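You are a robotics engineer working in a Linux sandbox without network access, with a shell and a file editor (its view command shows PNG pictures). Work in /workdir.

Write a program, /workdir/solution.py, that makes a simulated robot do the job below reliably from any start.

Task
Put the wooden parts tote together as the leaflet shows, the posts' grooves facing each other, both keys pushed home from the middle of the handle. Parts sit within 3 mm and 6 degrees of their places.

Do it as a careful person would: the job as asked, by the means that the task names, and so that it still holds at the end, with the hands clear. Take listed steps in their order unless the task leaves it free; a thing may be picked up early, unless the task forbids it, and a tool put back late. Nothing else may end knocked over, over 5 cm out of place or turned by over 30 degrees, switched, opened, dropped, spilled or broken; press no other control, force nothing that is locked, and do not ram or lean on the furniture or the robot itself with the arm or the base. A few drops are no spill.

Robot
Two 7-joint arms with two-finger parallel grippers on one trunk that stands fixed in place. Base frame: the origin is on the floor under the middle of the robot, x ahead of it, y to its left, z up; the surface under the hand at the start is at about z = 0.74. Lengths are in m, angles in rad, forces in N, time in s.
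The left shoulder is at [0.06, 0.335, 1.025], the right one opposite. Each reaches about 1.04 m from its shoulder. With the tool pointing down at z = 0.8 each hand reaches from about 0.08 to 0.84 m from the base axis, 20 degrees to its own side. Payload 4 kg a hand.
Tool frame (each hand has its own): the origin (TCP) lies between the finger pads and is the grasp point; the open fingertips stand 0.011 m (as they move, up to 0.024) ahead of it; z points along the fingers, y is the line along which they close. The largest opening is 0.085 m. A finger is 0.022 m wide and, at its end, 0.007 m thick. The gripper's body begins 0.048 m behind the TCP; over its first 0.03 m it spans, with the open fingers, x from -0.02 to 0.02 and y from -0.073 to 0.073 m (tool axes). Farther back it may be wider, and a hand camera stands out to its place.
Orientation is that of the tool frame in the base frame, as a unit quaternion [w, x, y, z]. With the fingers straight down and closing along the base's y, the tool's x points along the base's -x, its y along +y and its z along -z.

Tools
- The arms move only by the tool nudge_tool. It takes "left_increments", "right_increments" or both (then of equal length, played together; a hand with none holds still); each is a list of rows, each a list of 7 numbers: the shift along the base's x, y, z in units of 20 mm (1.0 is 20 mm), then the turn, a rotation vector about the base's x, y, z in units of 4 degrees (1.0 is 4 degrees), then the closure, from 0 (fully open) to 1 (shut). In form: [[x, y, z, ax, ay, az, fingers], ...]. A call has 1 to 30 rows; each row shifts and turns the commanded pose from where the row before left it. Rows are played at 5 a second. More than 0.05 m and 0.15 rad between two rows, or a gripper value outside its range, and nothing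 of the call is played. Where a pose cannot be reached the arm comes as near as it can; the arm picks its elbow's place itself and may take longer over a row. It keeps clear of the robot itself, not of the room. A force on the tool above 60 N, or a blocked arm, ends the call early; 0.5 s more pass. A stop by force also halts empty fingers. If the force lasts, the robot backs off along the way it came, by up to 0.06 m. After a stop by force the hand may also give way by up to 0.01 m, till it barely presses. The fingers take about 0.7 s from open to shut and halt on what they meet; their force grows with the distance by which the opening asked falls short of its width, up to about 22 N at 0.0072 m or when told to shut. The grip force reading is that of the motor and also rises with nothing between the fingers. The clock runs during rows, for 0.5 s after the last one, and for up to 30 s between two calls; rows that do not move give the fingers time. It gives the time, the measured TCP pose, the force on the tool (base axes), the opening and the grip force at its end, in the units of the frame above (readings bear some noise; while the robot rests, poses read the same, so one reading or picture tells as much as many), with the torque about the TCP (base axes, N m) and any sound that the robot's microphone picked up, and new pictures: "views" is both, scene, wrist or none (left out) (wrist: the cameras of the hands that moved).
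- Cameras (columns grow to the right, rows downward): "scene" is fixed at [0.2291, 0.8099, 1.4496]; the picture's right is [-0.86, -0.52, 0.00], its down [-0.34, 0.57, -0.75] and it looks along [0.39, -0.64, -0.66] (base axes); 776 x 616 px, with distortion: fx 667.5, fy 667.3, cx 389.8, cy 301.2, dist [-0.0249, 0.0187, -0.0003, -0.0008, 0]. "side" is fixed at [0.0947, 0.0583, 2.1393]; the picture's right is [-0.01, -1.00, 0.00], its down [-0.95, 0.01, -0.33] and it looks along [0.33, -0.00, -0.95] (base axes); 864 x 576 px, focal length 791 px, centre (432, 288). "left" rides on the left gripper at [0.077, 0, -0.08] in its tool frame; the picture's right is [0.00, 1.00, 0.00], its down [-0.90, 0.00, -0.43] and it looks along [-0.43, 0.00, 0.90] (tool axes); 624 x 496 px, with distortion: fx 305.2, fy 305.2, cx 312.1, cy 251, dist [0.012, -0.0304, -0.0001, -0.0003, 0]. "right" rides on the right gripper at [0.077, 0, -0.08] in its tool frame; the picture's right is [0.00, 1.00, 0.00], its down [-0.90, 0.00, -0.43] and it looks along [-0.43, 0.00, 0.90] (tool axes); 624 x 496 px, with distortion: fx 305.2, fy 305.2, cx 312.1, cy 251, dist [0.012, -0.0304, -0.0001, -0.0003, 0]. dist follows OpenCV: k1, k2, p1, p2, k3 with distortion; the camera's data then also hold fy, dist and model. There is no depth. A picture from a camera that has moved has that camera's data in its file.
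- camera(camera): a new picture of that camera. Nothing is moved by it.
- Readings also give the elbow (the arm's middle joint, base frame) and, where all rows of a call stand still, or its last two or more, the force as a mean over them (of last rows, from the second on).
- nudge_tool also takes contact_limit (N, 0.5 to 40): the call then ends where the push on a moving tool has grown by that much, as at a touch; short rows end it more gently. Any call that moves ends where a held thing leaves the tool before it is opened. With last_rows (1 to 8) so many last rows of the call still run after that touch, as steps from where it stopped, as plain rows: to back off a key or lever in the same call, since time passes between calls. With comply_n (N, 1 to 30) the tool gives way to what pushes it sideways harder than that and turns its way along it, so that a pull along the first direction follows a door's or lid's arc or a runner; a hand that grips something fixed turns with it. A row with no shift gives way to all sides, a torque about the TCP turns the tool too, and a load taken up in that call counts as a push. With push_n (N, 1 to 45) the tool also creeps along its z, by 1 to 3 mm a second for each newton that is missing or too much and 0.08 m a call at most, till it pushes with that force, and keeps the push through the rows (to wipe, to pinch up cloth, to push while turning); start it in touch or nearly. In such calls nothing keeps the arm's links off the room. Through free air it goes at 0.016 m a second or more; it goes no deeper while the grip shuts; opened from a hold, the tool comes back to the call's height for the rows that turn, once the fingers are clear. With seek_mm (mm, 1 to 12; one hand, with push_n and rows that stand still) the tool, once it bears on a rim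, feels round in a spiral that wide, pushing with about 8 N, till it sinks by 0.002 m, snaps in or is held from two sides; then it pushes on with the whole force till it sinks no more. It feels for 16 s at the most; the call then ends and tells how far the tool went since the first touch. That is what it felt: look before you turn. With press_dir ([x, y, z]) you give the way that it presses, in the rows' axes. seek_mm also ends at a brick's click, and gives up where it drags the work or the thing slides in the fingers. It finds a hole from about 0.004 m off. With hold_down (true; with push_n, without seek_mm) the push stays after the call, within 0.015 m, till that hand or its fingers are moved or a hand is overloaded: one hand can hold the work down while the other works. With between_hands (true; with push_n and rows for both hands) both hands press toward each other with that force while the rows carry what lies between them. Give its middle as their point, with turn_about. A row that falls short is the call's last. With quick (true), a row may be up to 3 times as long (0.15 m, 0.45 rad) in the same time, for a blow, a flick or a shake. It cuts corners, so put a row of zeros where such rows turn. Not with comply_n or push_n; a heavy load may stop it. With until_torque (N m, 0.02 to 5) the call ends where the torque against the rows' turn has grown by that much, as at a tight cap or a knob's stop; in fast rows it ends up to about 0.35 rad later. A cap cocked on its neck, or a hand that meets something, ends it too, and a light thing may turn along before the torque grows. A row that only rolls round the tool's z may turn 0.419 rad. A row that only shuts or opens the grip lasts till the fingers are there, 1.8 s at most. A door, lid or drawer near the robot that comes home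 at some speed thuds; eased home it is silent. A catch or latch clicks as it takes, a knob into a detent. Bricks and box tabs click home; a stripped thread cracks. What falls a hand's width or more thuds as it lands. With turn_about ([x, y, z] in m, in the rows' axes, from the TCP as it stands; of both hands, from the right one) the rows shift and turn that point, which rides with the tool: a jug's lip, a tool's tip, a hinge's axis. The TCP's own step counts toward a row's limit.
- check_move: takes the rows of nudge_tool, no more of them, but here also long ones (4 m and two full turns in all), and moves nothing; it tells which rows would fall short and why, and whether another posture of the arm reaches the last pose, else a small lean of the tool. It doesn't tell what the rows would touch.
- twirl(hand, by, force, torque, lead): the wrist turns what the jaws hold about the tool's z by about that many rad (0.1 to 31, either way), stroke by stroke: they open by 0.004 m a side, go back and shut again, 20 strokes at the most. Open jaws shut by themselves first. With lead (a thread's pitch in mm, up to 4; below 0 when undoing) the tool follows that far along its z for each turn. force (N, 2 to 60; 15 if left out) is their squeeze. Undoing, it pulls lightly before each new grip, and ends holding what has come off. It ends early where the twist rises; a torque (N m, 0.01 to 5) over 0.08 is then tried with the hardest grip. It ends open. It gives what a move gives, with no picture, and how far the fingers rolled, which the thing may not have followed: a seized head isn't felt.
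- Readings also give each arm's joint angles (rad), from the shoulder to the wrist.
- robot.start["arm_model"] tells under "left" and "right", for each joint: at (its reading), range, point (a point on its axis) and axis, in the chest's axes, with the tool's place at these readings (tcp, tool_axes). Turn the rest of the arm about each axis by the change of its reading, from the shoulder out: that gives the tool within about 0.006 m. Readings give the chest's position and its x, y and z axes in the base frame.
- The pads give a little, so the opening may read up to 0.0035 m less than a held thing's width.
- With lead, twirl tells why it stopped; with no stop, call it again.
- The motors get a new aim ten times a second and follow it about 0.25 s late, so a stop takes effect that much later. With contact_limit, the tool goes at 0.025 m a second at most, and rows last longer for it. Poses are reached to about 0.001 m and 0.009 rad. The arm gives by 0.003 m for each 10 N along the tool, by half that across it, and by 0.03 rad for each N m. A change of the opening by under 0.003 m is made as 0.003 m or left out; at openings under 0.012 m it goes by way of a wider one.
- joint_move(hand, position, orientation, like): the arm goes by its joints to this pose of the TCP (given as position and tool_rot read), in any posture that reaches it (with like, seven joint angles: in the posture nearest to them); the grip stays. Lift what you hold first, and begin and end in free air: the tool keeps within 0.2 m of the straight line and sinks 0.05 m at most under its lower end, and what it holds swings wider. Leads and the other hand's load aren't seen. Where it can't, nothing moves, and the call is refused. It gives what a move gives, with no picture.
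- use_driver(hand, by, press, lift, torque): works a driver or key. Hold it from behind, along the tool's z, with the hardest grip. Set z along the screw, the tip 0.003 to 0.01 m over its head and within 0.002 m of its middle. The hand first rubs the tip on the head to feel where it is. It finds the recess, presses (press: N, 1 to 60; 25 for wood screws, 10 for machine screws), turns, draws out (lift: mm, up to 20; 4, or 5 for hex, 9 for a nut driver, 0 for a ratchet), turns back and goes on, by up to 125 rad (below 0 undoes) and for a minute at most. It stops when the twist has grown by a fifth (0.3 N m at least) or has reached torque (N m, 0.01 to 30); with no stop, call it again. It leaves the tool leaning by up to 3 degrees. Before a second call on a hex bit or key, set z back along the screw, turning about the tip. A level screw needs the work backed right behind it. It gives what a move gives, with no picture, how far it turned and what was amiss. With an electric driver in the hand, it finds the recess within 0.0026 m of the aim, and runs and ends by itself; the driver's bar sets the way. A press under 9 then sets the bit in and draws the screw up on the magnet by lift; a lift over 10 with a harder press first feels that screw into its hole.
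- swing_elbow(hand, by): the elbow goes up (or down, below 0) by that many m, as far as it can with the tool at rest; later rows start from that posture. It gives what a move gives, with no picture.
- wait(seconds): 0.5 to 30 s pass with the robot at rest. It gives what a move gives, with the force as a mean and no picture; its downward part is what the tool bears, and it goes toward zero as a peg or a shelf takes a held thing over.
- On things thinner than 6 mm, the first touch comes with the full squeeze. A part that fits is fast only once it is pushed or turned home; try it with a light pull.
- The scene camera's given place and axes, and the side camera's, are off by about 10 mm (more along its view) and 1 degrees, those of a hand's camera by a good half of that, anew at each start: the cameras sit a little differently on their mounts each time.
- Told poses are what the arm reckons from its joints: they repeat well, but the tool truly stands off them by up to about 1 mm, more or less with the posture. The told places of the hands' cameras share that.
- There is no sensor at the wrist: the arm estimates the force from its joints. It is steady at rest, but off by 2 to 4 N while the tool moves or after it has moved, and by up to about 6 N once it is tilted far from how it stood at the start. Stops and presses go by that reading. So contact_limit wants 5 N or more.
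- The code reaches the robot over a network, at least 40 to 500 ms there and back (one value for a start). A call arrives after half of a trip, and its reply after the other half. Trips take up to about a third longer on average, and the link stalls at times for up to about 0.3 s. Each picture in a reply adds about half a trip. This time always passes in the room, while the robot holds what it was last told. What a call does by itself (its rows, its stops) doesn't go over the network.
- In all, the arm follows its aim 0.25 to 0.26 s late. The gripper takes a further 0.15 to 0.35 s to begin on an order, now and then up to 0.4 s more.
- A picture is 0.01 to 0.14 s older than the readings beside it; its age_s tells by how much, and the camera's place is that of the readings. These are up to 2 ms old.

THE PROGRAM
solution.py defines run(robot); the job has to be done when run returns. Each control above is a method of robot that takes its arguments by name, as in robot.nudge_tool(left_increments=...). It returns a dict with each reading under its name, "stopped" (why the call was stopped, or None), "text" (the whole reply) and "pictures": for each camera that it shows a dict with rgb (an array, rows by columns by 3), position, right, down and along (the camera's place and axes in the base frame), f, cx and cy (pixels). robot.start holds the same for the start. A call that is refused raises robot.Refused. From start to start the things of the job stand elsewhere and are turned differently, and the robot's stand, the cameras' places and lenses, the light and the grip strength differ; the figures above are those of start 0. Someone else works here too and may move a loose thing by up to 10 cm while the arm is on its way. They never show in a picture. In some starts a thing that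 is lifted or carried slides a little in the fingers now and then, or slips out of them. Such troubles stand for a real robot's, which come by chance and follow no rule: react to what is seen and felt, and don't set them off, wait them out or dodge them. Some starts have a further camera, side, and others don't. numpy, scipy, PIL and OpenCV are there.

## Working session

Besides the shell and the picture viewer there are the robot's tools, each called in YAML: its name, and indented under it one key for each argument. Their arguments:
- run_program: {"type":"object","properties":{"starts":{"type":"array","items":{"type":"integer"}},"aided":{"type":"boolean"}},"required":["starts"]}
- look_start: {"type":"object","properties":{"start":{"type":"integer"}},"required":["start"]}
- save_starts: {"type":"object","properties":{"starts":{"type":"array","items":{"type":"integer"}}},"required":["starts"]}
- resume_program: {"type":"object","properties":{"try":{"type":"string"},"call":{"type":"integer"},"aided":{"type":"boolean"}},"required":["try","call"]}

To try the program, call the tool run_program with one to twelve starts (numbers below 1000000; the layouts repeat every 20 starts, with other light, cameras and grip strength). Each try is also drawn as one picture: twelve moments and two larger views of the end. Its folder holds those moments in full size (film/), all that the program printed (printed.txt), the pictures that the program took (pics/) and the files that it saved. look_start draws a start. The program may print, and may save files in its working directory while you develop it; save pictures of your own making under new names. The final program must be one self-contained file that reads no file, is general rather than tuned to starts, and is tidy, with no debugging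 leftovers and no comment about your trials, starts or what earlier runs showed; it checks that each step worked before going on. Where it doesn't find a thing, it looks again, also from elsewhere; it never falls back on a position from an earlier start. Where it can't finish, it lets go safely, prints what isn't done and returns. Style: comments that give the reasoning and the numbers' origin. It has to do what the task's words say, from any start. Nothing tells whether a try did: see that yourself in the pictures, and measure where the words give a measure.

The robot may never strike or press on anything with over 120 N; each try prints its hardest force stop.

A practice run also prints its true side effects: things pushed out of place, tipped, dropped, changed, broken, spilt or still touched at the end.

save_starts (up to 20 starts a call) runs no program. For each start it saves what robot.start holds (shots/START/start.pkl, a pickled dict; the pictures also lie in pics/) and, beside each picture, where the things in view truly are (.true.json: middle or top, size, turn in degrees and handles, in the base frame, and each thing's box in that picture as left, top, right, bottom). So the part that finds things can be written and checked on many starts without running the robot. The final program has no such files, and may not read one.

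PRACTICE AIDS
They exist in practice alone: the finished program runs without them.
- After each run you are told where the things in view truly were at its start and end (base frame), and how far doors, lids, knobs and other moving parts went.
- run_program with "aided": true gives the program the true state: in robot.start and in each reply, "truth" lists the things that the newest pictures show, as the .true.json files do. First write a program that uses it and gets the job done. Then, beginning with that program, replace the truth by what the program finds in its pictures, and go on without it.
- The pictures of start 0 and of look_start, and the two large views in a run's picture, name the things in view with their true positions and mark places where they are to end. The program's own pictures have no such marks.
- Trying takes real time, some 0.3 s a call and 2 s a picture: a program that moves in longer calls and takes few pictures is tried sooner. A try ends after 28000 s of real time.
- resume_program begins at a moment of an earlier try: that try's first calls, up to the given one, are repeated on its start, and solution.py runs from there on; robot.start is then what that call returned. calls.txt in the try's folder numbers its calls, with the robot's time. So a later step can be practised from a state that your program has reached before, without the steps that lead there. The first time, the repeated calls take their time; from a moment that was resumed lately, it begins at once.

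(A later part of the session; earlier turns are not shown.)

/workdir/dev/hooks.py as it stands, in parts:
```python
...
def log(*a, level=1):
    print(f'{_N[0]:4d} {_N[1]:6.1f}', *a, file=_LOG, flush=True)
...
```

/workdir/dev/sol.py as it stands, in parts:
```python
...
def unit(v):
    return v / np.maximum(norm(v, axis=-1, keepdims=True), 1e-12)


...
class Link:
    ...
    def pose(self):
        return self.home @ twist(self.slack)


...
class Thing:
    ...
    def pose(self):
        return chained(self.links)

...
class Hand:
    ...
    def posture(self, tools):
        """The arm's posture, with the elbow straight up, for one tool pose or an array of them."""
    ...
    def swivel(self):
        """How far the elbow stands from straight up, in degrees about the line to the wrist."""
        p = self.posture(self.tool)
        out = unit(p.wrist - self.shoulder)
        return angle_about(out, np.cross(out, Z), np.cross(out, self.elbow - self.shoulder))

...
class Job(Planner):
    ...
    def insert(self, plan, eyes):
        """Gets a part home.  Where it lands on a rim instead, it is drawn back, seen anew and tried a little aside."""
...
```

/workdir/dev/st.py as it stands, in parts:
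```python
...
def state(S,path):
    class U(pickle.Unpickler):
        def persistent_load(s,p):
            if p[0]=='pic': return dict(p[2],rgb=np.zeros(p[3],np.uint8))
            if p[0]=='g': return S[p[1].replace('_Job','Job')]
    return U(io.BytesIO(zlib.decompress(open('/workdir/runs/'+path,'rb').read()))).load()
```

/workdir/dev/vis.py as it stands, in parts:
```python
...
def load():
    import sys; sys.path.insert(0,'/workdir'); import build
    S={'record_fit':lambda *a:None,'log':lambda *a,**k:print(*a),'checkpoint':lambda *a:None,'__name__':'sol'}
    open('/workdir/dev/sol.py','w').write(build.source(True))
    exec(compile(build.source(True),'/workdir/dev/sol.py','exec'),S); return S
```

run_program:
  starts: [20,23,24,25,27,28,29,30,31,32,37,39]

```text
start 20: the program ran to its end; ended at 1375 s after 884 calls; force stops 0; side effects: none; picture: runs/014_start20/film.png
truly, at the start (base frame, m): grooved post middle [0.485, -0.07, 0.807], turned -90.0 degrees; grooved post middle [0.485, -0.13, 0.807], turned 0.0 degrees; grooved post middle [0.485, -0.19, 0.807], turned -90.0 degrees; grooved post middle [0.485, -0.25, 0.807], turned -180.0 degrees; long divider middle [0.715, 0.405, 0.787], turned -90.0 degrees; tall end panel middle [0.715, -0.085, 0.839], turned -90.0 degrees; side panel middle [0.66, 0.405, 0.793], turned -90.0 degrees; top rail middle [0.535, 0.405, 0.766], turned -90.0 degrees; handle key middle [0.587, -0.231, 0.762], turned 36.0 degrees; tall end panel middle [0.715, -0.225, 0.839], turned -90.0 degrees; side panel middle [0.605, 0.405, 0.793], turned -90.0 degrees; top rail middle [0.475, 0.405, 0.766], turned -90.0 degrees; handle key middle [0.493, -0.319, 0.748], turned 36.0 degrees; short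 divider middle [0.65, -0.085, 0.784], turned -90.0 degrees; short divider middle [0.65, -0.225, 0.784], turned -90.0 degrees; short divider middle [0.585, -0.085, 0.784], turned -90.0 degrees
truly, at the end (base frame, m): grooved post middle [0.675, 0.226, 0.811], turned -180.0 degrees; grooved post middle [0.555, 0.015, 0.811], turned 0.0 degrees; grooved post middle [0.555, 0.226, 0.811], turned -90.0 degrees; grooved post middle [0.675, 0.015, 0.811], turned 90.0 degrees; long divider middle [0.615, 0.12, 0.799], turned -90.0 degrees; tall end panel middle [0.615, 0.015, 0.857], turned -180.0 degrees; side panel middle [0.555, 0.12, 0.811], turned -90.0 degrees; top rail middle [0.556, 0.12, 0.856], turned -90.0 degrees; handle key middle [0.615, 0.012, 0.931], turned -90.0 degrees; tall end panel middle [0.616, 0.226, 0.857], turned -180.0 degrees; side panel middle [0.675, 0.12, 0.811], turned 90.0 degrees; top rail middle [0.675, 0.121, 0.856], turned -90.0 degrees; handle key middle [0.616, 0.228, 0.931], turned 90.0 degrees; short divider middle [0.616, 0.121, 0.802], turned 180.0 degrees; short divider middle [0.615, 0.07, 0.802], turned 0.0 degrees; short divider middle [0.615, 0.171, 0.802], turned 180.0 degrees
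Setback: stopped in row 5 (right hand): the arm was blocked (upper arm on something outside); the commanded pose is now the measured one.
Setback: stopped in row 5 (right hand): the arm was blocked (upper arm on something outside); the commanded pose is now the measured one.
The tote is complete.

start 23: the program ran to its end; ended at 1200 s after 765 calls; force stops 0; side effects: none; picture: runs/014_start23/film.png
truly, at the start (base frame, m): grooved post middle [0.485, -0.17, 0.807], turned -90.0 degrees; grooved post middle [0.485, -0.23, 0.807], turned 0.0 degrees; grooved post middle [0.485, -0.29, 0.807], turned -90.0 degrees; grooved post middle [0.485, -0.35, 0.807], turned -180.0 degrees; long divider middle [0.715, 0.305, 0.787], turned -90.0 degrees; tall end panel middle [0.715, -0.185, 0.839], turned -90.0 degrees; side panel middle [0.66, 0.305, 0.793], turned -90.0 degrees; top rail middle [0.535, 0.305, 0.766], turned -90.0 degrees; handle key middle [0.569, -0.312, 0.762], turned -177.0 degrees; tall end panel middle [0.715, -0.325, 0.839], turned -90.0 degrees; side panel middle [0.605, 0.305, 0.793], turned -90.0 degrees; top rail middle [0.475, 0.305, 0.766], turned -90.0 degrees; handle key middle [0.448, -0.41, 0.748], turned 45.0 degrees; short divider middle [0.65, -0.185, 0.784], turned -90.0 degrees; short divider middle [0.65, -0.325, 0.784], turned -90.0 degrees; short divider middle [0.585, -0.185, 0.784], turned -90.0 degrees
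truly, at the end (base frame, m): grooved post middle [0.555, -0.085, 0.811], turned 0.0 degrees; grooved post middle [0.555, 0.125, 0.811], turned -90.0 degrees; grooved post middle [0.675, 0.125, 0.811], turned -180.0 degrees; grooved post middle [0.675, -0.085, 0.811], turned 90.0 degrees; long divider middle [0.615, 0.02, 0.799], turned -90.0 degrees; tall end panel middle [0.615, 0.125, 0.857], turned 180.0 degrees; side panel middle [0.555, 0.02, 0.811], turned 90.0 degrees; top rail middle [0.555, 0.02, 0.856], turned 90.0 degrees; handle key middle [0.615, -0.088, 0.931], turned -90.0 degrees; tall end panel middle [0.615, -0.085, 0.857], turned -180.0 degrees; side panel middle [0.675, 0.02, 0.811], turned -90.0 degrees; top rail middle [0.675, 0.02, 0.856], turned 90.0 degrees; handle key middle [0.615, 0.128, 0.931], turned 90.0 degrees; short divider middle [0.615, 0.02, 0.802], turned 0.0 degrees; short divider middle [0.615, -0.031, 0.802], turned -1.0 degrees; short divider middle [0.615, 0.071, 0.802], turned 179.0 degrees
The tote is complete.

start 24: the program ran to its end; ended at 1318 s after 681 calls; force stops 0; side effects: none; picture: runs/014_start24/film.png
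truly, at the start (base frame, m): grooved post middle [0.335, -0.22, 0.807], turned -90.0 degrees; grooved post middle [0.335, -0.28, 0.807], turned 0.0 degrees; grooved post middle [0.335, -0.34, 0.807], turned -90.0 degrees; grooved post middle [0.335, -0.4, 0.807], turned 180.0 degrees; long divider middle [0.565, 0.255, 0.787], turned -90.0 degrees; tall end panel middle [0.565, -0.235, 0.839], turned -90.0 degrees; side panel middle [0.51, 0.255, 0.793], turned -90.0 degrees; top rail middle [0.385, 0.255, 0.766], turned -90.0 degrees; handle key middle [0.436, -0.345, 0.762], turned 0.0 degrees; tall end panel middle [0.565, -0.375, 0.839], turned -90.0 degrees; side panel middle [0.455, 0.255, 0.793], turned -90.0 degrees; top rail middle [0.325, 0.255, 0.766], turned -90.0 degrees; handle key middle [0.429, -0.408, 0.762], turned 29.0 degrees; short divider middle [0.5, -0.235, 0.784], turned -90.0 degrees; short divider middle [0.5, -0.375, 0.784], turned -90.0 degrees; short divider middle [0.435, -0.235, 0.784], turned -90.0 degrees
truly, at the end (base frame, m): grooved post middle [0.525, 0.075, 0.811], turned 179.0 degrees; grooved post middle [0.405, -0.135, 0.811], turned 0.0 degrees; grooved post middle [0.405, 0.075, 0.811], turned -90.0 degrees; grooved post middle [0.525, -0.135, 0.811], turned 90.0 degrees; long divider middle [0.465, -0.03, 0.799], turned 90.0 degrees; tall end panel middle [0.466, -0.135, 0.857], turned 180.0 degrees; side panel middle [0.405, -0.03, 0.811], turned 90.0 degrees; top rail middle [0.525, -0.03, 0.856], turned 90.0 degrees; handle key middle [0.436, -0.345, 0.762], turned 0.0 degrees; tall end panel middle [0.465, 0.075, 0.857], turned -180.0 degrees; side panel middle [0.525, -0.03, 0.811], turned 90.0 degrees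; top rail middle [0.324, 0.253, 0.766], turned -90.0 degrees; handle key middle [0.429, -0.408, 0.762], turned 29.0 degrees; short divider middle [0.466, -0.03, 0.802], turned 0.0 degrees; short divider middle [0.465, -0.081, 0.802], turned -180.0 degrees; short divider middle [0.465, 0.022, 0.802], turned 179.0 degrees
Setback: the short divider has slid too far in the fingers.
Setback: the top rail is not where it was.
Setback: the right hand fell short.
Setback: the right hand fell short.
Setback: the right hand fell short.
Setback: the right hand fell short.
Setback: the right hand fell short.
Setback: the right hand fell short.
Setback: the right hand fell short.
Setback: the right hand fell short.
Setback: the right hand fell short.
Stopped: the top rail could not be set in.
Not set in: top rail, handle, key, key

start 25: the program ran to its end; ended at 1359 s after 829 calls; force stops 0; side effects: none; picture: runs/014_start25/film.png
truly, at the start (base frame, m): grooved post middle [0.435, -0.17, 0.807], turned -90.0 degrees; grooved post middle [0.435, -0.23, 0.807], turned 0.0 degrees; grooved post middle [0.435, -0.29, 0.807], turned -90.0 degrees; grooved post middle [0.435, -0.35, 0.807], turned 180.0 degrees; long divider middle [0.665, 0.305, 0.787], turned -90.0 degrees; tall end panel middle [0.665, -0.185, 0.839], turned -90.0 degrees; side panel middle [0.61, 0.305, 0.793], turned -90.0 degrees; top rail middle [0.485, 0.305, 0.766], turned -90.0 degrees; handle key middle [0.536, -0.295, 0.762], turned 0.0 degrees; tall end panel middle [0.665, -0.325, 0.839], turned -90.0 degrees; side panel middle [0.555, 0.305, 0.793], turned -90.0 degrees; top rail middle [0.425, 0.305, 0.766], turned -90.0 degrees; handle key middle [0.434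, -0.412, 0.748], turned -94.0 degrees; short divider middle [0.6, -0.185, 0.784], turned -90.0 degrees; short divider middle [0.6, -0.325, 0.784], turned -90.0 degrees; short divider middle [0.535, -0.185, 0.784], turned -90.0 degrees
truly, at the end (base frame, m): grooved post middle [0.505, -0.085, 0.811], turned 0.0 degrees; grooved post middle [0.505, 0.125, 0.811], turned -90.0 degrees; grooved post middle [0.625, 0.125, 0.811], turned 180.0 degrees; grooved post middle [0.625, -0.085, 0.811], turned 90.0 degrees; long divider middle [0.565, 0.02, 0.799], turned 90.0 degrees; tall end panel middle [0.565, -0.085, 0.857], turned 180.0 degrees; side panel middle [0.505, 0.02, 0.811], turned 90.0 degrees; top rail middle [0.625, 0.02, 0.856], turned 90.0 degrees; handle key middle [0.564, 0.128, 0.931], turned 90.0 degrees; tall end panel middle [0.564, 0.126, 0.857], turned -180.0 degrees; side panel middle [0.625, 0.02, 0.811], turned -90.0 degrees; top rail middle [0.505, 0.02, 0.856], turned -90.0 degrees; handle key middle [0.564, -0.087, 0.931], turned -90.0 degrees; short divider middle [0.565, 0.02, 0.802], turned 0.0 degrees; short divider middle [0.566, -0.031, 0.802], turned 0.0 degrees; short divider middle [0.565, 0.071, 0.802], turned -180.0 degrees
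The tote is complete.

start 27: the program ran to its end; ended at 1234 s after 775 calls; force stops 0; side effects: none; picture: runs/014_start27/film.png
truly, at the start (base frame, m): grooved post middle [0.335, -0.22, 0.807], turned -90.0 degrees; grooved post middle [0.335, -0.28, 0.807], turned 0.0 degrees; grooved post middle [0.335, -0.34, 0.807], turned -90.0 degrees; grooved post middle [0.335, -0.4, 0.807], turned 180.0 degrees; long divider middle [0.565, 0.255, 0.787], turned -90.0 degrees; tall end panel middle [0.565, -0.235, 0.839], turned -90.0 degrees; side panel middle [0.51, 0.255, 0.793], turned -90.0 degrees; top rail middle [0.385, 0.255, 0.766], turned -90.0 degrees; handle key middle [0.436, -0.345, 0.762], turned 0.0 degrees; tall end panel middle [0.565, -0.375, 0.839], turned -90.0 degrees; side panel middle [0.455, 0.255, 0.793], turned -90.0 degrees; top rail middle [0.325, 0.255, 0.766], turned -90.0 degrees; handle key middle [0.352, -0.491, 0.748], turned 23.0 degrees; short divider middle [0.5, -0.235, 0.784], turned -90.0 degrees; short divider middle [0.5, -0.375, 0.784], turned -90.0 degrees; short divider middle [0.435, -0.235, 0.784], turned -90.0 degrees
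truly, at the end (base frame, m): grooved post middle [0.525, 0.075, 0.811], turned -180.0 degrees; grooved post middle [0.405, -0.135, 0.811], turned 0.0 degrees; grooved post middle [0.405, 0.075, 0.811], turned -90.0 degrees; grooved post middle [0.526, -0.135, 0.811], turned 90.0 degrees; long divider middle [0.466, -0.03, 0.799], turned 90.0 degrees; tall end panel middle [0.466, -0.135, 0.857], turned -180.0 degrees; side panel middle [0.405, -0.03, 0.811], turned 90.0 degrees; top rail middle [0.525, -0.03, 0.856], turned 90.0 degrees; handle key middle [0.465, 0.077, 0.931], turned 90.0 degrees; tall end panel middle [0.465, 0.075, 0.857], turned -180.0 degrees; side panel middle [0.525, -0.03, 0.811], turned 90.0 degrees; top rail middle [0.406, -0.03, 0.857], turned -90.0 degrees; handle key middle [0.466, -0.138, 0.931], turned -90.0 degrees; short divider middle [0.466, -0.03, 0.802], turned 0.0 degrees; short divider middle [0.466, -0.081, 0.802], turned -180.0 degrees; short divider middle [0.465, 0.021, 0.802], turned 0.0 degrees
The tote is complete.

start 28: the program ran to its end; ended at 1444 s after 839 calls; force stops 0; side effects: none; picture: runs/014_start28/film.png
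truly, at the start (base frame, m): grooved post middle [0.535, -0.17, 0.807], turned -90.0 degrees; grooved post middle [0.535, -0.23, 0.807], turned 0.0 degrees; grooved post middle [0.535, -0.29, 0.807], turned -90.0 degrees; grooved post middle [0.535, -0.35, 0.807], turned -180.0 degrees; long divider middle [0.765, 0.305, 0.787], turned -90.0 degrees; tall end panel middle [0.765, -0.185, 0.839], turned -90.0 degrees; side panel middle [0.71, 0.305, 0.793], turned -90.0 degrees; top rail middle [0.585, 0.305, 0.766], turned -90.0 degrees; handle key middle [0.636, -0.295, 0.762], turned 0.0 degrees; tall end panel middle [0.765, -0.325, 0.839], turned -90.0 degrees; side panel middle [0.655, 0.305, 0.793], turned -90.0 degrees; top rail middle [0.525, 0.305, 0.766], turned -90.0 degrees; handle key middle [0.494, -0.4, 0.757], turned 139.0 degrees; short divider middle [0.7, -0.185, 0.784], turned -90.0 degrees; short divider middle [0.7, -0.325, 0.784], turned -90.0 degrees; short divider middle [0.635, -0.185, 0.784], turned -90.0 degrees
truly, at the end (base frame, m): grooved post middle [0.605, -0.085, 0.811], turned 0.0 degrees; grooved post middle [0.605, 0.125, 0.811], turned -90.0 degrees; grooved post middle [0.725, 0.125, 0.811], turned -180.0 degrees; grooved post middle [0.725, -0.085, 0.811], turned 90.0 degrees; long divider middle [0.665, 0.02, 0.799], turned -90.0 degrees; tall end panel middle [0.664, 0.125, 0.857], turned -180.0 degrees; side panel middle [0.605, 0.02, 0.811], turned -90.0 degrees; top rail middle [0.605, 0.02, 0.856], turned -90.0 degrees; handle key middle [0.665, -0.088, 0.931], turned -90.0 degrees; tall end panel middle [0.665, -0.085, 0.857], turned 0.0 degrees; side panel middle [0.725, 0.02, 0.811], turned -90.0 degrees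; top rail middle [0.725, 0.02, 0.856], turned -90.0 degrees; handle key middle [0.664, 0.127, 0.93], turned 90.0 degrees; short divider middle [0.666, 0.02, 0.802], turned -180.0 degrees; short divider middle [0.665, -0.031, 0.802], turned 0.0 degrees; short divider middle [0.665, 0.071, 0.802], turned -179.0 degrees
The tote is complete.

start 29: the program ran to its end; ended at 1042 s after 644 calls; force stops 0; side effects: none; picture: runs/014_start29/film.png
truly, at the start (base frame, m): grooved post middle [0.385, -0.17, 0.807], turned -90.0 degrees; grooved post middle [0.385, -0.23, 0.807], turned 0.0 degrees; grooved post middle [0.385, -0.29, 0.807], turned -90.0 degrees; grooved post middle [0.385, -0.35, 0.807], turned -180.0 degrees; long divider middle [0.615, 0.305, 0.787], turned -90.0 degrees; tall end panel middle [0.615, -0.185, 0.839], turned -90.0 degrees; side panel middle [0.56, 0.305, 0.793], turned -90.0 degrees; top rail middle [0.435, 0.305, 0.766], turned -90.0 degrees; handle key middle [0.486, -0.295, 0.762], turned 0.0 degrees; tall end panel middle [0.615, -0.325, 0.839], turned -90.0 degrees; side panel middle [0.505, 0.305, 0.793], turned -90.0 degrees; top rail middle [0.375, 0.305, 0.766], turned -90.0 degrees; handle key middle [0.486, -0.355, 0.762], turned 0.0 degrees; short divider middle [0.55, -0.185, 0.784], turned -90.0 degrees; short divider middle [0.55, -0.325, 0.784], turned -90.0 degrees; short divider middle [0.485, -0.185, 0.784], turned -90.0 degrees
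truly, at the end (base frame, m): grooved post middle [0.455, -0.085, 0.811], turned 0.0 degrees; grooved post middle [0.455, 0.125, 0.811], turned -90.0 degrees; grooved post middle [0.575, 0.125, 0.811], turned 180.0 degrees; grooved post middle [0.575, -0.085, 0.811], turned 91.0 degrees; long divider middle [0.515, 0.021, 0.799], turned 90.0 degrees; tall end panel middle [0.516, -0.084, 0.857], turned 180.0 degrees; side panel middle [0.455, 0.021, 0.811], turned 90.0 degrees; top rail middle [0.575, 0.021, 0.856], turned -90.0 degrees; handle key middle [0.486, -0.295, 0.762], turned 0.0 degrees; tall end panel middle [0.515, 0.126, 0.857], turned 180.0 degrees; side panel middle [0.575, 0.021, 0.811], turned 90.0 degrees; top rail middle [0.374, 0.302, 0.766], turned -89.0 degrees; handle key middle [0.486, -0.355, 0.762], turned 0.0 degrees; short divider middle [0.515, 0.021, 0.802], turned 0.0 degrees; short divider middle [0.515, -0.031, 0.802], turned 180.0 degrees; short divider middle [0.515, 0.072, 0.802], turned 180.0 degrees
Setback: the right hand fell short.
Setback: the right hand fell short.
Setback: the right hand fell short.
Setback: the right hand fell short.
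Setback: the right hand fell short.
Setback: the right hand fell short.
Setback: the right hand fell short.
Setback: the right hand fell short.
Setback: the right hand fell short.
Setback: the right hand fell short.
Setback: the right hand fell short.
Stopped: the top rail could not be set in.
Not set in: top rail, handle, key, key

start 30: the program ran to its end; ended at 1233 s after 805 calls; force stops 0; side effects: none; picture: runs/014_start30/film.png
truly, at the start (base frame, m): grooved post middle [0.485, -0.22, 0.807], turned -90.0 degrees; grooved post middle [0.485, -0.28, 0.807], turned 0.0 degrees; grooved post middle [0.485, -0.34, 0.807], turned -90.0 degrees; grooved post middle [0.485, -0.4, 0.807], turned -180.0 degrees; long divider middle [0.715, 0.255, 0.787], turned -90.0 degrees; tall end panel middle [0.715, -0.235, 0.839], turned -90.0 degrees; side panel middle [0.66, 0.255, 0.793], turned -90.0 degrees; top rail middle [0.535, 0.255, 0.766], turned -90.0 degrees; handle key middle [0.586, -0.345, 0.762], turned 0.0 degrees; tall end panel middle [0.715, -0.375, 0.839], turned -90.0 degrees; side panel middle [0.605, 0.255, 0.793], turned -90.0 degrees; top rail middle [0.475, 0.255, 0.766], turned -90.0 degrees; handle key middle [0.452, -0.462, 0.748], turned 121.0 degrees; short divider middle [0.65, -0.235, 0.784], turned -90.0 degrees; short divider middle [0.65, -0.375, 0.784], turned -90.0 degrees; short divider middle [0.585, -0.235, 0.784], turned -90.0 degrees
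truly, at the end (base frame, m): grooved post middle [0.675, 0.076, 0.811], turned -180.0 degrees; grooved post middle [0.555, 0.075, 0.811], turned -90.0 degrees; grooved post middle [0.675, -0.135, 0.811], turned 90.0 degrees; grooved post middle [0.555, -0.135, 0.811], turned 0.0 degrees; long divider middle [0.615, -0.03, 0.799], turned 90.0 degrees; tall end panel middle [0.615, 0.076, 0.857], turned 180.0 degrees; side panel middle [0.555, -0.03, 0.811], turned 90.0 degrees; top rail middle [0.555, -0.03, 0.856], turned 90.0 degrees; handle key middle [0.614, -0.138, 0.931], turned -90.0 degrees; tall end panel middle [0.614, -0.135, 0.857], turned 180.0 degrees; side panel middle [0.675, -0.03, 0.811], turned -90.0 degrees; top rail middle [0.675, -0.03, 0.856], turned 90.0 degrees; handle key middle [0.615, 0.078, 0.931], turned 90.0 degrees; short divider middle [0.615, -0.03, 0.802], turned 0.0 degrees; short divider middle [0.615, -0.081, 0.802], turned 0.0 degrees; short divider middle [0.615, 0.021, 0.802], turned -180.0 degrees
The tote is complete.

start 31: the program ran to its end; ended at 1656 s after 1122 calls; force stops 0; side effects: none; picture: runs/014_start31/film.png
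truly, at the start (base frame, m): grooved post middle [0.435, -0.22, 0.807], turned -90.0 degrees; grooved post middle [0.435, -0.28, 0.807], turned 0.0 degrees; grooved post middle [0.435, -0.34, 0.807], turned -90.0 degrees; grooved post middle [0.435, -0.4, 0.807], turned -180.0 degrees; long divider middle [0.665, 0.255, 0.787], turned -90.0 degrees; tall end panel middle [0.665, -0.235, 0.839], turned -90.0 degrees; side panel middle [0.61, 0.255, 0.793], turned -90.0 degrees; top rail middle [0.485, 0.255, 0.766], turned -90.0 degrees; handle key middle [0.498, -0.331, 0.762], turned 56.0 degrees; tall end panel middle [0.665, -0.375, 0.839], turned -90.0 degrees; side panel middle [0.555, 0.255, 0.793], turned -90.0 degrees; top rail middle [0.425, 0.255, 0.766], turned -90.0 degrees; handle key middle [0.488, -0.448, 0.748], turned 4.0 degrees; short divider middle [0.6, -0.235, 0.784], turned -90.0 degrees; short divider middle [0.6, -0.375, 0.784], turned -90.0 degrees; short divider middle [0.535, -0.235, 0.784], turned -90.0 degrees
truly, at the end (base frame, m): grooved post middle [0.505, -0.135, 0.811], turned 0.0 degrees; grooved post middle [0.625, -0.134, 0.811], turned 90.0 degrees; grooved post middle [0.625, 0.076, 0.811], turned -180.0 degrees; grooved post middle [0.505, 0.075, 0.811], turned -90.0 degrees; long divider middle [0.566, -0.029, 0.799], turned 90.0 degrees; tall end panel middle [0.566, -0.134, 0.857], turned -180.0 degrees; side panel middle [0.505, -0.03, 0.811], turned 90.0 degrees; top rail middle [0.485, 0.255, 0.766], turned -90.0 degrees; handle key middle [0.499, -0.331, 0.762], turned 56.0 degrees; tall end panel middle [0.565, 0.076, 0.857], turned -180.0 degrees; side panel middle [0.626, -0.029, 0.811], turned 90.0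 degrees; top rail middle [0.425, 0.255, 0.766], turned -90.0 degrees; handle key middle [0.488, -0.448, 0.748], turned 4.0 degrees; short divider middle [0.566, -0.08, 0.802], turned -180.0 degrees; short divider middle [0.566, 0.022, 0.802], turned 0.0 degrees; short divider middle [0.538, -0.245, 0.784], turned -90.0 degrees
Setback: the short divider has slid too far in the fingers.
Setback: the short divider is not where it was.
Setback: the short divider did not stay in its place.
Setback: the short divider slipped out of the fingers.
Setback: the short divider would not go in.
Setback: the short divider would not go in.
Setback: the short divider would not go in.
Setback: the short divider would not go in.
Setback: the short divider would not go in.
Setback: the short divider would not go in.
Setback: the short divider would not go in.
Setback: the short divider would not go in.
Stopped: the short divider could not be set in.
Not set in: short divider, short divider, top rail, top rail, handle, key, key

start 32: the program ran to its end; ended at 334 s after 193 calls; force stops 0; side effects: none; picture: runs/014_start32/film.png
truly, at the start (base frame, m): grooved post middle [0.435, -0.12, 0.807], turned -90.0 degrees; grooved post middle [0.435, -0.18, 0.807], turned 0.0 degrees; grooved post middle [0.435, -0.24, 0.807], turned -90.0 degrees; grooved post middle [0.435, -0.3, 0.807], turned -180.0 degrees; long divider middle [0.665, 0.355, 0.787], turned -90.0 degrees; tall end panel middle [0.665, -0.135, 0.839], turned -90.0 degrees; side panel middle [0.61, 0.355, 0.793], turned -90.0 degrees; top rail middle [0.485, 0.355, 0.766], turned -90.0 degrees; handle key middle [0.536, -0.245, 0.762], turned 0.0 degrees; tall end panel middle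 [0.665, -0.275, 0.839], turned -90.0 degrees; side panel middle [0.555, 0.355, 0.793], turned -90.0 degrees; top rail middle [0.425, 0.355, 0.766], turned -90.0 degrees; handle key middle [0.536, -0.305, 0.762], turned 0.0 degrees; short divider middle [0.6, -0.135, 0.784], turned -90.0 degrees; short divider middle [0.6, -0.275, 0.784], turned -90.0 degrees; short divider middle [0.535, -0.135, 0.784], turned -90.0 degrees
truly, at the end (base frame, m): grooved post middle [0.625, 0.175, 0.811], turned -180.0 degrees; grooved post middle [0.505, 0.175, 0.811], turned -90.0 degrees; grooved post middle [0.63, 0.219, 0.765], turned -93.0 degrees; grooved post middle [0.625, -0.035, 0.811], turned 90.0 degrees; long divider middle [0.665, 0.355, 0.787], turned -90.0 degrees; tall end panel middle [0.665, -0.135, 0.839], turned -90.0 degrees; side panel middle [0.61, 0.356, 0.793], turned -90.0 degrees; top rail middle [0.485, 0.355, 0.766], turned -90.0 degrees; handle key middle [0.536, -0.245, 0.762], turned 0.0 degrees; tall end panel middle [0.665, -0.275, 0.839], turned -90.0 degrees; side panel middle [0.555, 0.355, 0.793], turned -90.0 degrees; top rail middle [0.425, 0.355, 0.766], turned -90.0 degrees; handle key middle [0.536, -0.305, 0.762], turned 0.0 degrees; short divider middle [0.6, -0.135, 0.784], turned -90.0 degrees; short divider middle [0.6, -0.275, 0.784], turned -90.0 degrees; short divider middle [0.535, -0.135, 0.784], turned -90.0 degrees
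Setback: the post slipped out of the fingers.
Traceback (most recent call last):
  File "<string>", line 3, in _f
  File "solution.py", line 2041, in fetch
    raise Trouble(f'no hand can take the {seat.kind.name} where it lies')
<run_path>.Trouble: no hand can take the post where it lies

During handling of the above exception, another exception occurred:

Traceback (most recent call last):
  File "solution.py", line 2158, in run
    _run(_Robot(robot))
    ~~~~^^^^^^^^^^^^^^^
  File "solution.py", line 2099, in run
    stage()
    ~~~~~^^
  File "solution.py", line 2082, in build
    self.fill(seat)
    ~~~~~~~~~^^^^^^
  File "solution.py", line 2063, in fill
    self.fetch(seat)
    ~~~~~~~~~~^^^^^^
  File "<string>", line 6, in _f
SystemError: no hand can take the post where it lies

start 37: the program ran to its end; ended at 1622 s after 1142 calls; force stops 0; side effects: none; picture: runs/014_start37/film.png
truly, at the start (base frame, m): grooved post middle [0.335, -0.17, 0.807], turned -90.0 degrees; grooved post middle [0.335, -0.23, 0.807], turned 0.0 degrees; grooved post middle [0.335, -0.29, 0.807], turned -90.0 degrees; grooved post middle [0.335, -0.35, 0.807], turned -180.0 degrees; long divider middle [0.565, 0.305, 0.787], turned -90.0 degrees; tall end panel middle [0.565, -0.185, 0.839], turned -90.0 degrees; side panel middle [0.51, 0.305, 0.793], turned -90.0 degrees; top rail middle [0.385, 0.305, 0.766], turned -90.0 degrees; handle key middle [0.436, -0.295, 0.762], turned 0.0 degrees; tall end panel middle [0.565, -0.325, 0.839], turned -90.0 degrees; side panel middle [0.455, 0.305, 0.793], turned -90.0 degrees; top rail middle [0.325, 0.305, 0.766], turned -90.0 degrees; handle key middle [0.355, -0.41, 0.748], turned 171.0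 degrees; short divider middle [0.5, -0.185, 0.784], turned -90.0 degrees; short divider middle [0.5, -0.325, 0.784], turned -90.0 degrees; short divider middle [0.435, -0.185, 0.784], turned -90.0 degrees
truly, at the end (base frame, m): grooved post middle [0.405, 0.125, 0.811], turned -90.0 degrees; grooved post middle [0.525, 0.125, 0.811], turned -180.0 degrees; grooved post middle [0.405, -0.085, 0.811], turned 0.0 degrees; grooved post middle [0.525, -0.085, 0.811], turned 90.0 degrees; long divider middle [0.465, 0.02, 0.799], turned 90.0 degrees; tall end panel middle [0.465, -0.085, 0.857], turned 180.0 degrees; side panel middle [0.405, 0.02, 0.811], turned 90.0 degrees; top rail middle [0.525, 0.02, 0.856], turned -90.0 degrees; handle key middle [0.465, -0.087, 0.931], turned -90.0 degrees; tall end panel middle [0.466, 0.125, 0.857], turned -180.0 degrees; side panel middle [0.525, 0.02, 0.811], turned 90.0 degrees; top rail middle [0.406, 0.02, 0.856], turned -90.0 degrees; handle key middle [0.466, 0.128, 0.931], turned 90.0 degrees; short divider middle [0.465, -0.031, 0.802], turned 0.0 degrees; short divider middle [0.465, 0.072, 0.802], turned 0.0 degrees; short divider middle [0.466, 0.02, 0.802], turned 0.0 degrees
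Setback: the top rail would not go in.
Setback: the top rail would not go in.
Setback: the top rail would not go in.
Setback: the top rail would not go in.
Setback: the top rail would not go in.
The tote is complete.

start 39: the program ran to its end; ended at 763 s after 454 calls; force stops 0; side effects: none; picture: runs/014_start39/film.png
truly, at the start (base frame, m): grooved post middle [0.385, -0.12, 0.807], turned -90.0 degrees; grooved post middle [0.385, -0.18, 0.807], turned 0.0 degrees; grooved post middle [0.385, -0.24, 0.807], turned -90.0 degrees; grooved post middle [0.385, -0.3, 0.807], turned -180.0 degrees; long divider middle [0.615, 0.355, 0.787], turned -90.0 degrees; tall end panel middle [0.615, -0.135, 0.839], turned -90.0 degrees; side panel middle [0.56, 0.355, 0.793], turned -90.0 degrees; top rail middle [0.435, 0.355, 0.766], turned -90.0 degrees; handle key middle [0.341, -0.234, 0.762], turned 145.0 degrees; tall end panel middle [0.615, -0.275, 0.839], turned -90.0 degrees; side panel middle [0.505, 0.355, 0.793], turned -90.0 degrees; top rail middle [0.375, 0.355, 0.766], turned -90.0 degrees; handle key middle [0.395, -0.347, 0.753], turned 28.0 degrees; short divider middle [0.55, -0.135, 0.784], turned -90.0 degrees; short divider middle [0.55, -0.275, 0.784], turned -90.0 degrees; short divider middle [0.485, -0.135, 0.784], turned -90.0 degrees
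truly, at the end (base frame, m): grooved post middle [0.455, -0.035, 0.811], turned 0.0 degrees; grooved post middle [0.455, 0.175, 0.811], turned -90.0 degrees; grooved post middle [0.575, 0.175, 0.811], turned -179.0 degrees; grooved post middle [0.575, -0.035, 0.811], turned 90.0 degrees; long divider middle [0.515, 0.07, 0.799], turned 90.0 degrees; tall end panel middle [0.516, -0.034, 0.857], turned -180.0 degrees; side panel middle [0.56, 0.355, 0.793], turned -90.0 degrees; top rail middle [0.435, 0.355, 0.766], turned -90.0 degrees; handle key middle [0.341, -0.234, 0.762], turned 145.0 degrees; tall end panel middle [0.516, 0.175, 0.857], turned 180.0 degrees; side panel middle [0.576, 0.07, 0.811], turned -90.0 degrees; top rail middle [0.375, 0.355, 0.766], turned -90.0 degrees; handle key middle [0.399, -0.345, 0.748], turned 22.0 degrees; short divider middle [0.55, -0.135, 0.784], turned -90.0 degrees; short divider middle [0.55, -0.275, 0.784], turned -90.0 degrees; short divider middle [0.485, -0.135, 0.784], turned -90.0 degrees
Setback: the right hand fell short.
Setback: the right hand fell short.
Setback: the right hand fell short.
Setback: the right hand fell short.
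Setback: the right hand fell short.
Setback: the right hand fell short.
Setback: the right hand fell short.
Setback: the right hand fell short.
Setback: the right hand fell short.
Setback: the right hand fell short.
Stopped: the side panel could not be set in.
Stopped: stopped in row 4 (right hand): the arm was blocked (upper arm on something outside); the commanded pose is now the measured one.
Not set in: side panel, short divider, short divider, short divider, top rail, top rail, handle, key, key
```

```bash
cd /workdir; for r in 24 29 39; do echo "== $r"; grep -B16 -m1 'fell short' runs/014_start$r/log.txt | grep -v -e 'borne out' -e '^[a-z]' | cut -c1-150 | tail -13; done; echo == 20;  grep -B22 -m1 'TROUBLE' runs/014_start20/log.txt | grep -v -e 'borne out' -e '^left' | cut -c1-150 | tail -14; grep -h END runs/014_start*/log.txt | tr '\n' ';'
```

```text
== 24
 592 1163.5    play left 2 {'contact_limit': 20} err [-0.  -0.1  0.3] 0.0 F [ 0.3  1.4 -2. ] gap 22.0 swivel 7 roll 33 
 593 1165.9    play left 7  err [-0.3 -0.7  0.7] 0.2 F [ 2.2  0.6 -3. ] gap 22.0 swivel 3 roll 39 
 594 1168.4    play left 7  err [ 0.5 -0.1  0.5] 0.28 F [ 2.5  1.  -2.8] gap 22.0 swivel 5 roll 35 
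 595 1170.3    play left 5  err [-0.2  0.1 -0.6] 0.39 F [ 2.1  2.1 -0.9] gap 22.0 swivel 4 roll 35 
 596 1172.4    play left 5 {'contact_limit': 10} err [-0.3  0.4 -0.1] 0.39 F [ 1.2  2.  -1.2] gap 22.0 swivel 4 roll 34 
 596 1172.4   watch 8 doubt [0.41, 0.66] [-232.   -4.  279.]
 597 1176.4    play right 7  err [ 0.2  0.  -0.2] 0.18 F [-0.1 -1.3 -0.9] gap 85.2 swivel -12 roll -81 
 598 1178.7    play right 7  err [-0.4 -0.3 -0.8] 0.33 F [-0.6 -1.1 -0.7] gap 85.2 swivel -146 roll -49 
 599 1184.1    raised elbow right 301 swivel -146 -36
 600 1186.2    play right 8  err [ -3.  -37.    1.6] 7.95 F [-1.7 -3.4 -0.9] gap 85.2 swivel -39 roll 99 
 601 1187.4    raised elbow right 57 swivel -39 -39
 602 1188.6    play right 3  err [ -2.9 -37.5   1.8] 7.98 F [-1.1 -2.9 -0.9] gap 85.2 swivel -39 roll 99 
 602 1188.6 TROUBLE the right hand fell short
== 29
 369  593.2    play left 7  err [ 0.8  0.6 -0.1] 0.17 F [-0.9  0.6 -0.5] gap 5.9 swivel -4 roll 15 
 370  595.4    play left 7  err [ 0.1  0.7 -0.6] 0.36 F [-1.6  1.4 -1. ] gap 5.9 swivel -9 roll 45 
 371  596.9    play left 4  err [0.2 0.4 0.1] 0.28 F [-1.4  1.3  0.5] gap 5.9 swivel -9 roll 44 
 372  598.6    play left 5 {'contact_limit': 10} err [ 0.7  0.1 -0.4] 0.31 F [-1.   1.7 -1.4] gap 5.9 swivel -9 roll 44 
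 372  598.6   watch 12 doubt [0.3, 0.66] [-234.   -1.  277.]
 373  601.5    play right 7  err [-0.8  0.2 -0.7] 0.49 F [ 0.3 -2.9 -0.1] gap 85.3 swivel -21 roll -43 
 374  602.5    raised elbow right 9 swivel -21 -20
 375  604.6    play right 7  err [ 0.2  0.5 -0.2] 0.39 F [ 0.2 -1.6  1.2] gap 85.3 swivel -79 roll 10 
 376  608.6    raised elbow right 194 swivel -79 -18
 377  609.6    play right 5  err [ 12.9 -40.6   4.2] 10.17 F [-0.7 -0.8 -1.4] gap 85.3 swivel -29 roll 100 
 378  612.4    raised elbow right 30 swivel -29 -6
 379  613.3    play right 3  err [ 10.7 -35.3   3.4] 9.2 F [ 0.2 -0.8 -0.8] gap 85.3 swivel -6 roll 120 
 379  613.3 TROUBLE the right hand fell short
== 39
 357  616.7    play left 7  err [-0.3 -0.4 -0.1] 0.27 F [-1.1  0.6 -1.7] gap 6.0 swivel -11 roll 15 
 358  618.8    play left 7  err [-0.2 -0.4 -0.6] 0.28 F [-1.3 -0.1 -0.5] gap 6.0 swivel -18 roll 43 
 359  620.4    play left 4  err [-0.1 -0.3 -0.2] 0.22 F [-0.1  0.2 -1.3] gap 6.0 swivel -18 roll 41 
 360  622.2    play left 5 {'contact_limit': 10} err [-0.3 -0.3 -0. ] 0.22 F [-0.1  0.9 -0.8] gap 6.0 swivel -18 roll 40 
 360  622.2   watch 11 doubt [0.32, 0.77] [-232.    1.  276.]
 361  625.2    play right 7  err [ 0.1 -0.6 -0.1] 0.3 F [-5.4  0.3  2.5] gap 85.3 swivel 15 roll -30 
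 362  627.4    play right 7  err [-0.2 -0.6 -0.1] 0.22 F [-3.3 -1.1  3.3] gap 85.3 swivel 5 roll -45 
 363  629.6    play right 7  err [ 0.3 -0.4 -0.6] 0.28 F [-2.8 -1.2  3.1] gap 85.3 swivel -77 roll -14 
 364  634.2    raised elbow right 118 swivel -77 -19
 365  636.3    play right 7  err [ 18.1 -30.8  44.1] 9.86 F [-1.5 -0.5  2.7] gap 85.3 swivel 18 roll 123 
 366  637.4    raised elbow right 9 swivel 18 18
 367  638.3    play right 3  err [ 17.3 -30.9  44.1] 9.78 F [-1.5 -0.6  2.7] gap 85.3 swivel 18 roll 123 
 367  638.3 TROUBLE the right hand fell short
== 20
 391  591.7    play left 4  err [ 0.3 -0.4  0.1] 0.11 F [ 1.3 -0.2 -0.2] gap 25.8 swivel 18 roll -72 
 392  592.6    raised elbow left 11 swivel 18 16
 393  592.6   pick look [ 0.2   0.14 -0.  ] [-0.01 -0.08 -0.05] arm [0.65 0.26 0.25]
 394  595.4    play left 9 {'contact_limit': 8} err [ 0.1  0.1 -0.1] 0.18 F [ 1.3  0.2 -0.2] gap 25.8 swivel 16 roll -72 
 395  596.8    play left 1  err [0.2 0.1 0. ] 0.38 F [ 1.3  0.6 -0.3] gap 6.1 swivel 16 roll -72 
 396  598.4    play left 5 {'contact_limit': 20} err [ 0.2 -0.1 -0.2] 0.0 F [ 0.2 -0.2 -3.8] gap 6.1 swivel 16 roll -72 
 397  600.6    play right 7  err [-0.9  0.   0.5] 0.04 F [ 1.5  0.4 -1.4] gap 85.1 swivel 5 roll 62 
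 398  602.7    play right 7  err [-1.2  0.1  0.2] 0.41 F [-0.4  1.3 -1. ] gap 85.1 swivel 18 roll -23 
 399  603.7    raised elbow right 12 swivel 18 16
 400  606.4 TEXT time_s: 606.4
right_position: [0.3833, -0.2852, 1.0706]
right_tool_rot: [0.026, 0.716, 0.697
 400  606.4    play right 6  err [ 3.3 15.   0.6] 3.43 F [-1.5  0.3  0.7] gap 85.1 swivel 22 roll -58 stopped in row 5 (right hand): the arm was block
 400  606.4 TROUBLE stopped in row 5 (right hand): the arm was blocked (upper arm on something outside); the commanded pose is now the measured one
 884 1375.1 END real 1723 cpu 108; 765 1199.5 END real 1644 cpu 102; 681 1317.4 END real 1691 cpu 87; 829 1358.8 END real 1749 cpu 107; 775 1233.5 END real 1704 cpu 107; 839 1443.9 END real 2067 cpu 105; 644 1041.9 END real 1350 cpu 74; 805 1232.8 END real 1644 cpu 100;1122 1655.8 END real 2331 cpu 157; 193  333.2 END real 394 cpu 30;1142 1622.1 END real 2391 cpu 154; 454  762.8 END real 965 cpu 52;
```

```bash
cd /workdir && grep -h 'raised elbow' runs/014_start*/log.txt | awk '{b=$8; a=$9; k=int((b>0?b:-b)/10)*10; n[k]++; s[k]+=(a>0?a:-a); if((a>0?a:-a)>18) bad[k]++} END{for(k in n) print k, n[k], s[k]/n[k], bad[k]+0}' | sort -n; python3 - <<'EOF'
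import pickle,json
s=pickle.load(open('/workdir/shots/0/start.pkl','rb'))
for h in ('left','right'): print(h,{k:v for k,v in s['arm_model'][h].items()})
EOF
```

```text
10 134 14.7313 37
20 242 14.2645 63
30 73 22.3288 36
40 23 26.5217 13
50 4 22.75 2
60 6 35.1667 5
70 2 18.5 1
80 1 9 0
140 1 36 1
left {'at': [0.03473, 0.53582, -0.5798, 1.30568, 0.28885, 1.38317, 2.53719], 'range': [[-3.05433, 3.05433], [-2.19911, 2.19911], [-3.05433, 3.05433], [0.03491, 2.53073], [-3.05433, 3.05433], [-2.04204, 2.04204], [-3.05433, 3.05433]], 'point': [[0.06, 0.33, -0.1284], [0.0602, 0.3354, 0.0], [0.1678, 0.338, 0.1809], [0.2719, 0.329, 0.3636], [0.4374, 0.2077, 0.3264], [0.523, 0.1485, 0.3066], [0.5229, 0.1484, 0.1391]], 'axis': [[0.0, 0.0, -1.0], [0.0348, 0.9994, 0.0], [0.5103, -0.0177, 0.8598], [0.4998, 0.8197, -0.2797], [0.8091, -0.5571, -0.1869], [0.5671, 0.8236, 0.0001], [-0.0002, 0.0002, -1.0]], 'slides': [False, False, False, False, False, False, False], 'tcp': [0.5228, 0.1485, -0.0029], 'tool_axes': [[-1.0, -0.0013, 0.0002], [-0.0013, 1.0, 0.0002], [-0.0002, 0.0002, -1.0]]}
right {'at': [-0.63355, 0.57194, -1.30778, 1.51163, 0.55309, 1.47864, 2.45899], 'range': [[-3.05433, 3.05433], [-2.19911, 2.19911], [-3.05433, 3.05433], [0.03491, 2.53073], [-3.05433, 3.05433], [-2.04204, 2.04204], [-3.05433, 3.05433]], 'point': [[0.06, -0.33, -0.1284], [0.0568, -0.3343, 0.0], [0.1448, -0.4069, 0.1769], [0.2334, -0.4699, 0.3571], [0.3912, -0.3344, 0.3415], [0.4729, -0.2677, 0.3319], [0.473, -0.2675, 0.1645]], 'axis': [[0.0, 0.0, 1.0], [0.592, 0.8059, 0.0], [-0.4362, 0.3204, -0.8409], [-0.5005, 0.6902, 0.5227], [-0.7723, -0.6288, 0.0908], [-0.6314, 0.7754, -0.0006], [-0.0014, -0.0004, 1.0]], 'slides': [False, False, False, False, False, False, False], 'tcp': [0.4732, -0.2674, 0.0224], 'tool_axes':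 [[-1.0, -0.0008, -0.0014], [-0.0008, 1.0, 0.0004], [0.0014, 0.0004, -1.0]]}
```

```bash
cd /workdir && cat > /tmp/t.py <<'EOF'
import sys,time,re,glob; sys.path.insert(0,'/workdir/dev')
import vis,st,numpy as np,collections
np.set_printoptions(suppress=True,precision=0,linewidth=150)
S=vis.load(); globals().update({k:v for k,v in S.items() if k[:2]!='__'})
for f in sorted(glob.glob('/workdir/runs/01[14]*/log.txt')):
    run=f.split('/')[-2]; k=0
    for l in open(f):
        if 'TROUBLE' in l and ('blocked' in l or 'fell short' in l) and k<2:
            k+=1
            n=int(l.split()[0]); job=st.state(S,f'{run}/state_{n}.pkl'); h=job.hands['right' in l]; p=h.posture(h.tool)
            up=p.elbow-h.shoulder; az=unit((p.wrist-h.shoulder)*(1,1,0))
            print(run,n,'blocked' if 'blocked' in l else 'short',h.name,'kit y',round(job.kit.pose[1,3]),'elbow',h.elbow,'rel kit',round(h.elbow[1]-job.kit.pose[1,3]),'wrist',p.wrist,'swivel',round(h.swivel()),'j2up',round(np.degrees(np.arctan2(up@az,up[2]))))
EOF
python3 /tmp/t.py
```

```text
011_start18 551 blocked right kit y 70 elbow [ 125. -535. 1387.] rel kit -605 wrist [ 358. -325. 1385.] swivel 48 j2up -1
011_start18 578 blocked right kit y 70 elbow [ 104. -535. 1390.] rel kit -605 wrist [ 334. -346. 1289.] swivel 41 j2up 1
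011_start2 581 short left kit y -30 elbow [ 441.  349. 1202.] rel kit 380 wrist [ 425.   37. 1170.] swivel -71 j2up 33
011_start2 587 short left kit y -30 elbow [ 439.  348. 1208.] rel kit 379 wrist [ 426.   37. 1168.] swivel -70 j2up 34
011_start5 476 blocked right kit y 21 elbow [ 103. -537. 1389.] rel kit -558 wrist [ 336. -329. 1348.] swivel 44 j2up -4
011_start5 539 blocked right kit y 21 elbow [ 135. -553. 1374.] rel kit -574 wrist [ 344. -320. 1347.] swivel 50 j2up -2
011_start8 805 short left kit y 20 elbow [ 358.  201. 1292.] rel kit 181 wrist [ 664.  129. 1271.] swivel 13 j2up 50
014_start20 400 blocked right kit y 120 elbow [ 100. -429. 1432.] rel kit -549 wrist [ 369. -276. 1380.] swivel 22 j2up 0
014_start20 595 blocked right kit y 120 elbow [  97. -429. 1432.] rel kit -549 wrist [ 365. -272. 1381.] swivel 21 j2up 0
014_start24 602 short right kit y -30 elbow [-158. -315. 1384.] rel kit -285 wrist [ -53.  -68. 1221.] swivel -39 j2up 9
014_start24 610 short right kit y -30 elbow [-158. -315. 1384.] rel kit -285 wrist [ -53.  -68. 1221.] swivel -39 j2up 9
014_start29 379 short right kit y 20 elbow [  16. -239. 1434.] rel kit -259 wrist [  11.  -14. 1213.] swivel -6 j2up 14
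014_start29 575 short right kit y 20 elbow [  15. -250. 1436.] rel kit -270 wrist [  12.  -16. 1226.] swivel -6 j2up 12
014_start39 367 short right kit y 71 elbow [ 139. -279. 1435.] rel kit -350 wrist [  16.  -10. 1327.] swivel 18 j2up 5
014_start39 375 short right kit y 71 elbow [ 142. -274. 1434.] rel kit -345 wrist [  15.   -8. 1323.] swivel 19 j2up 5
```

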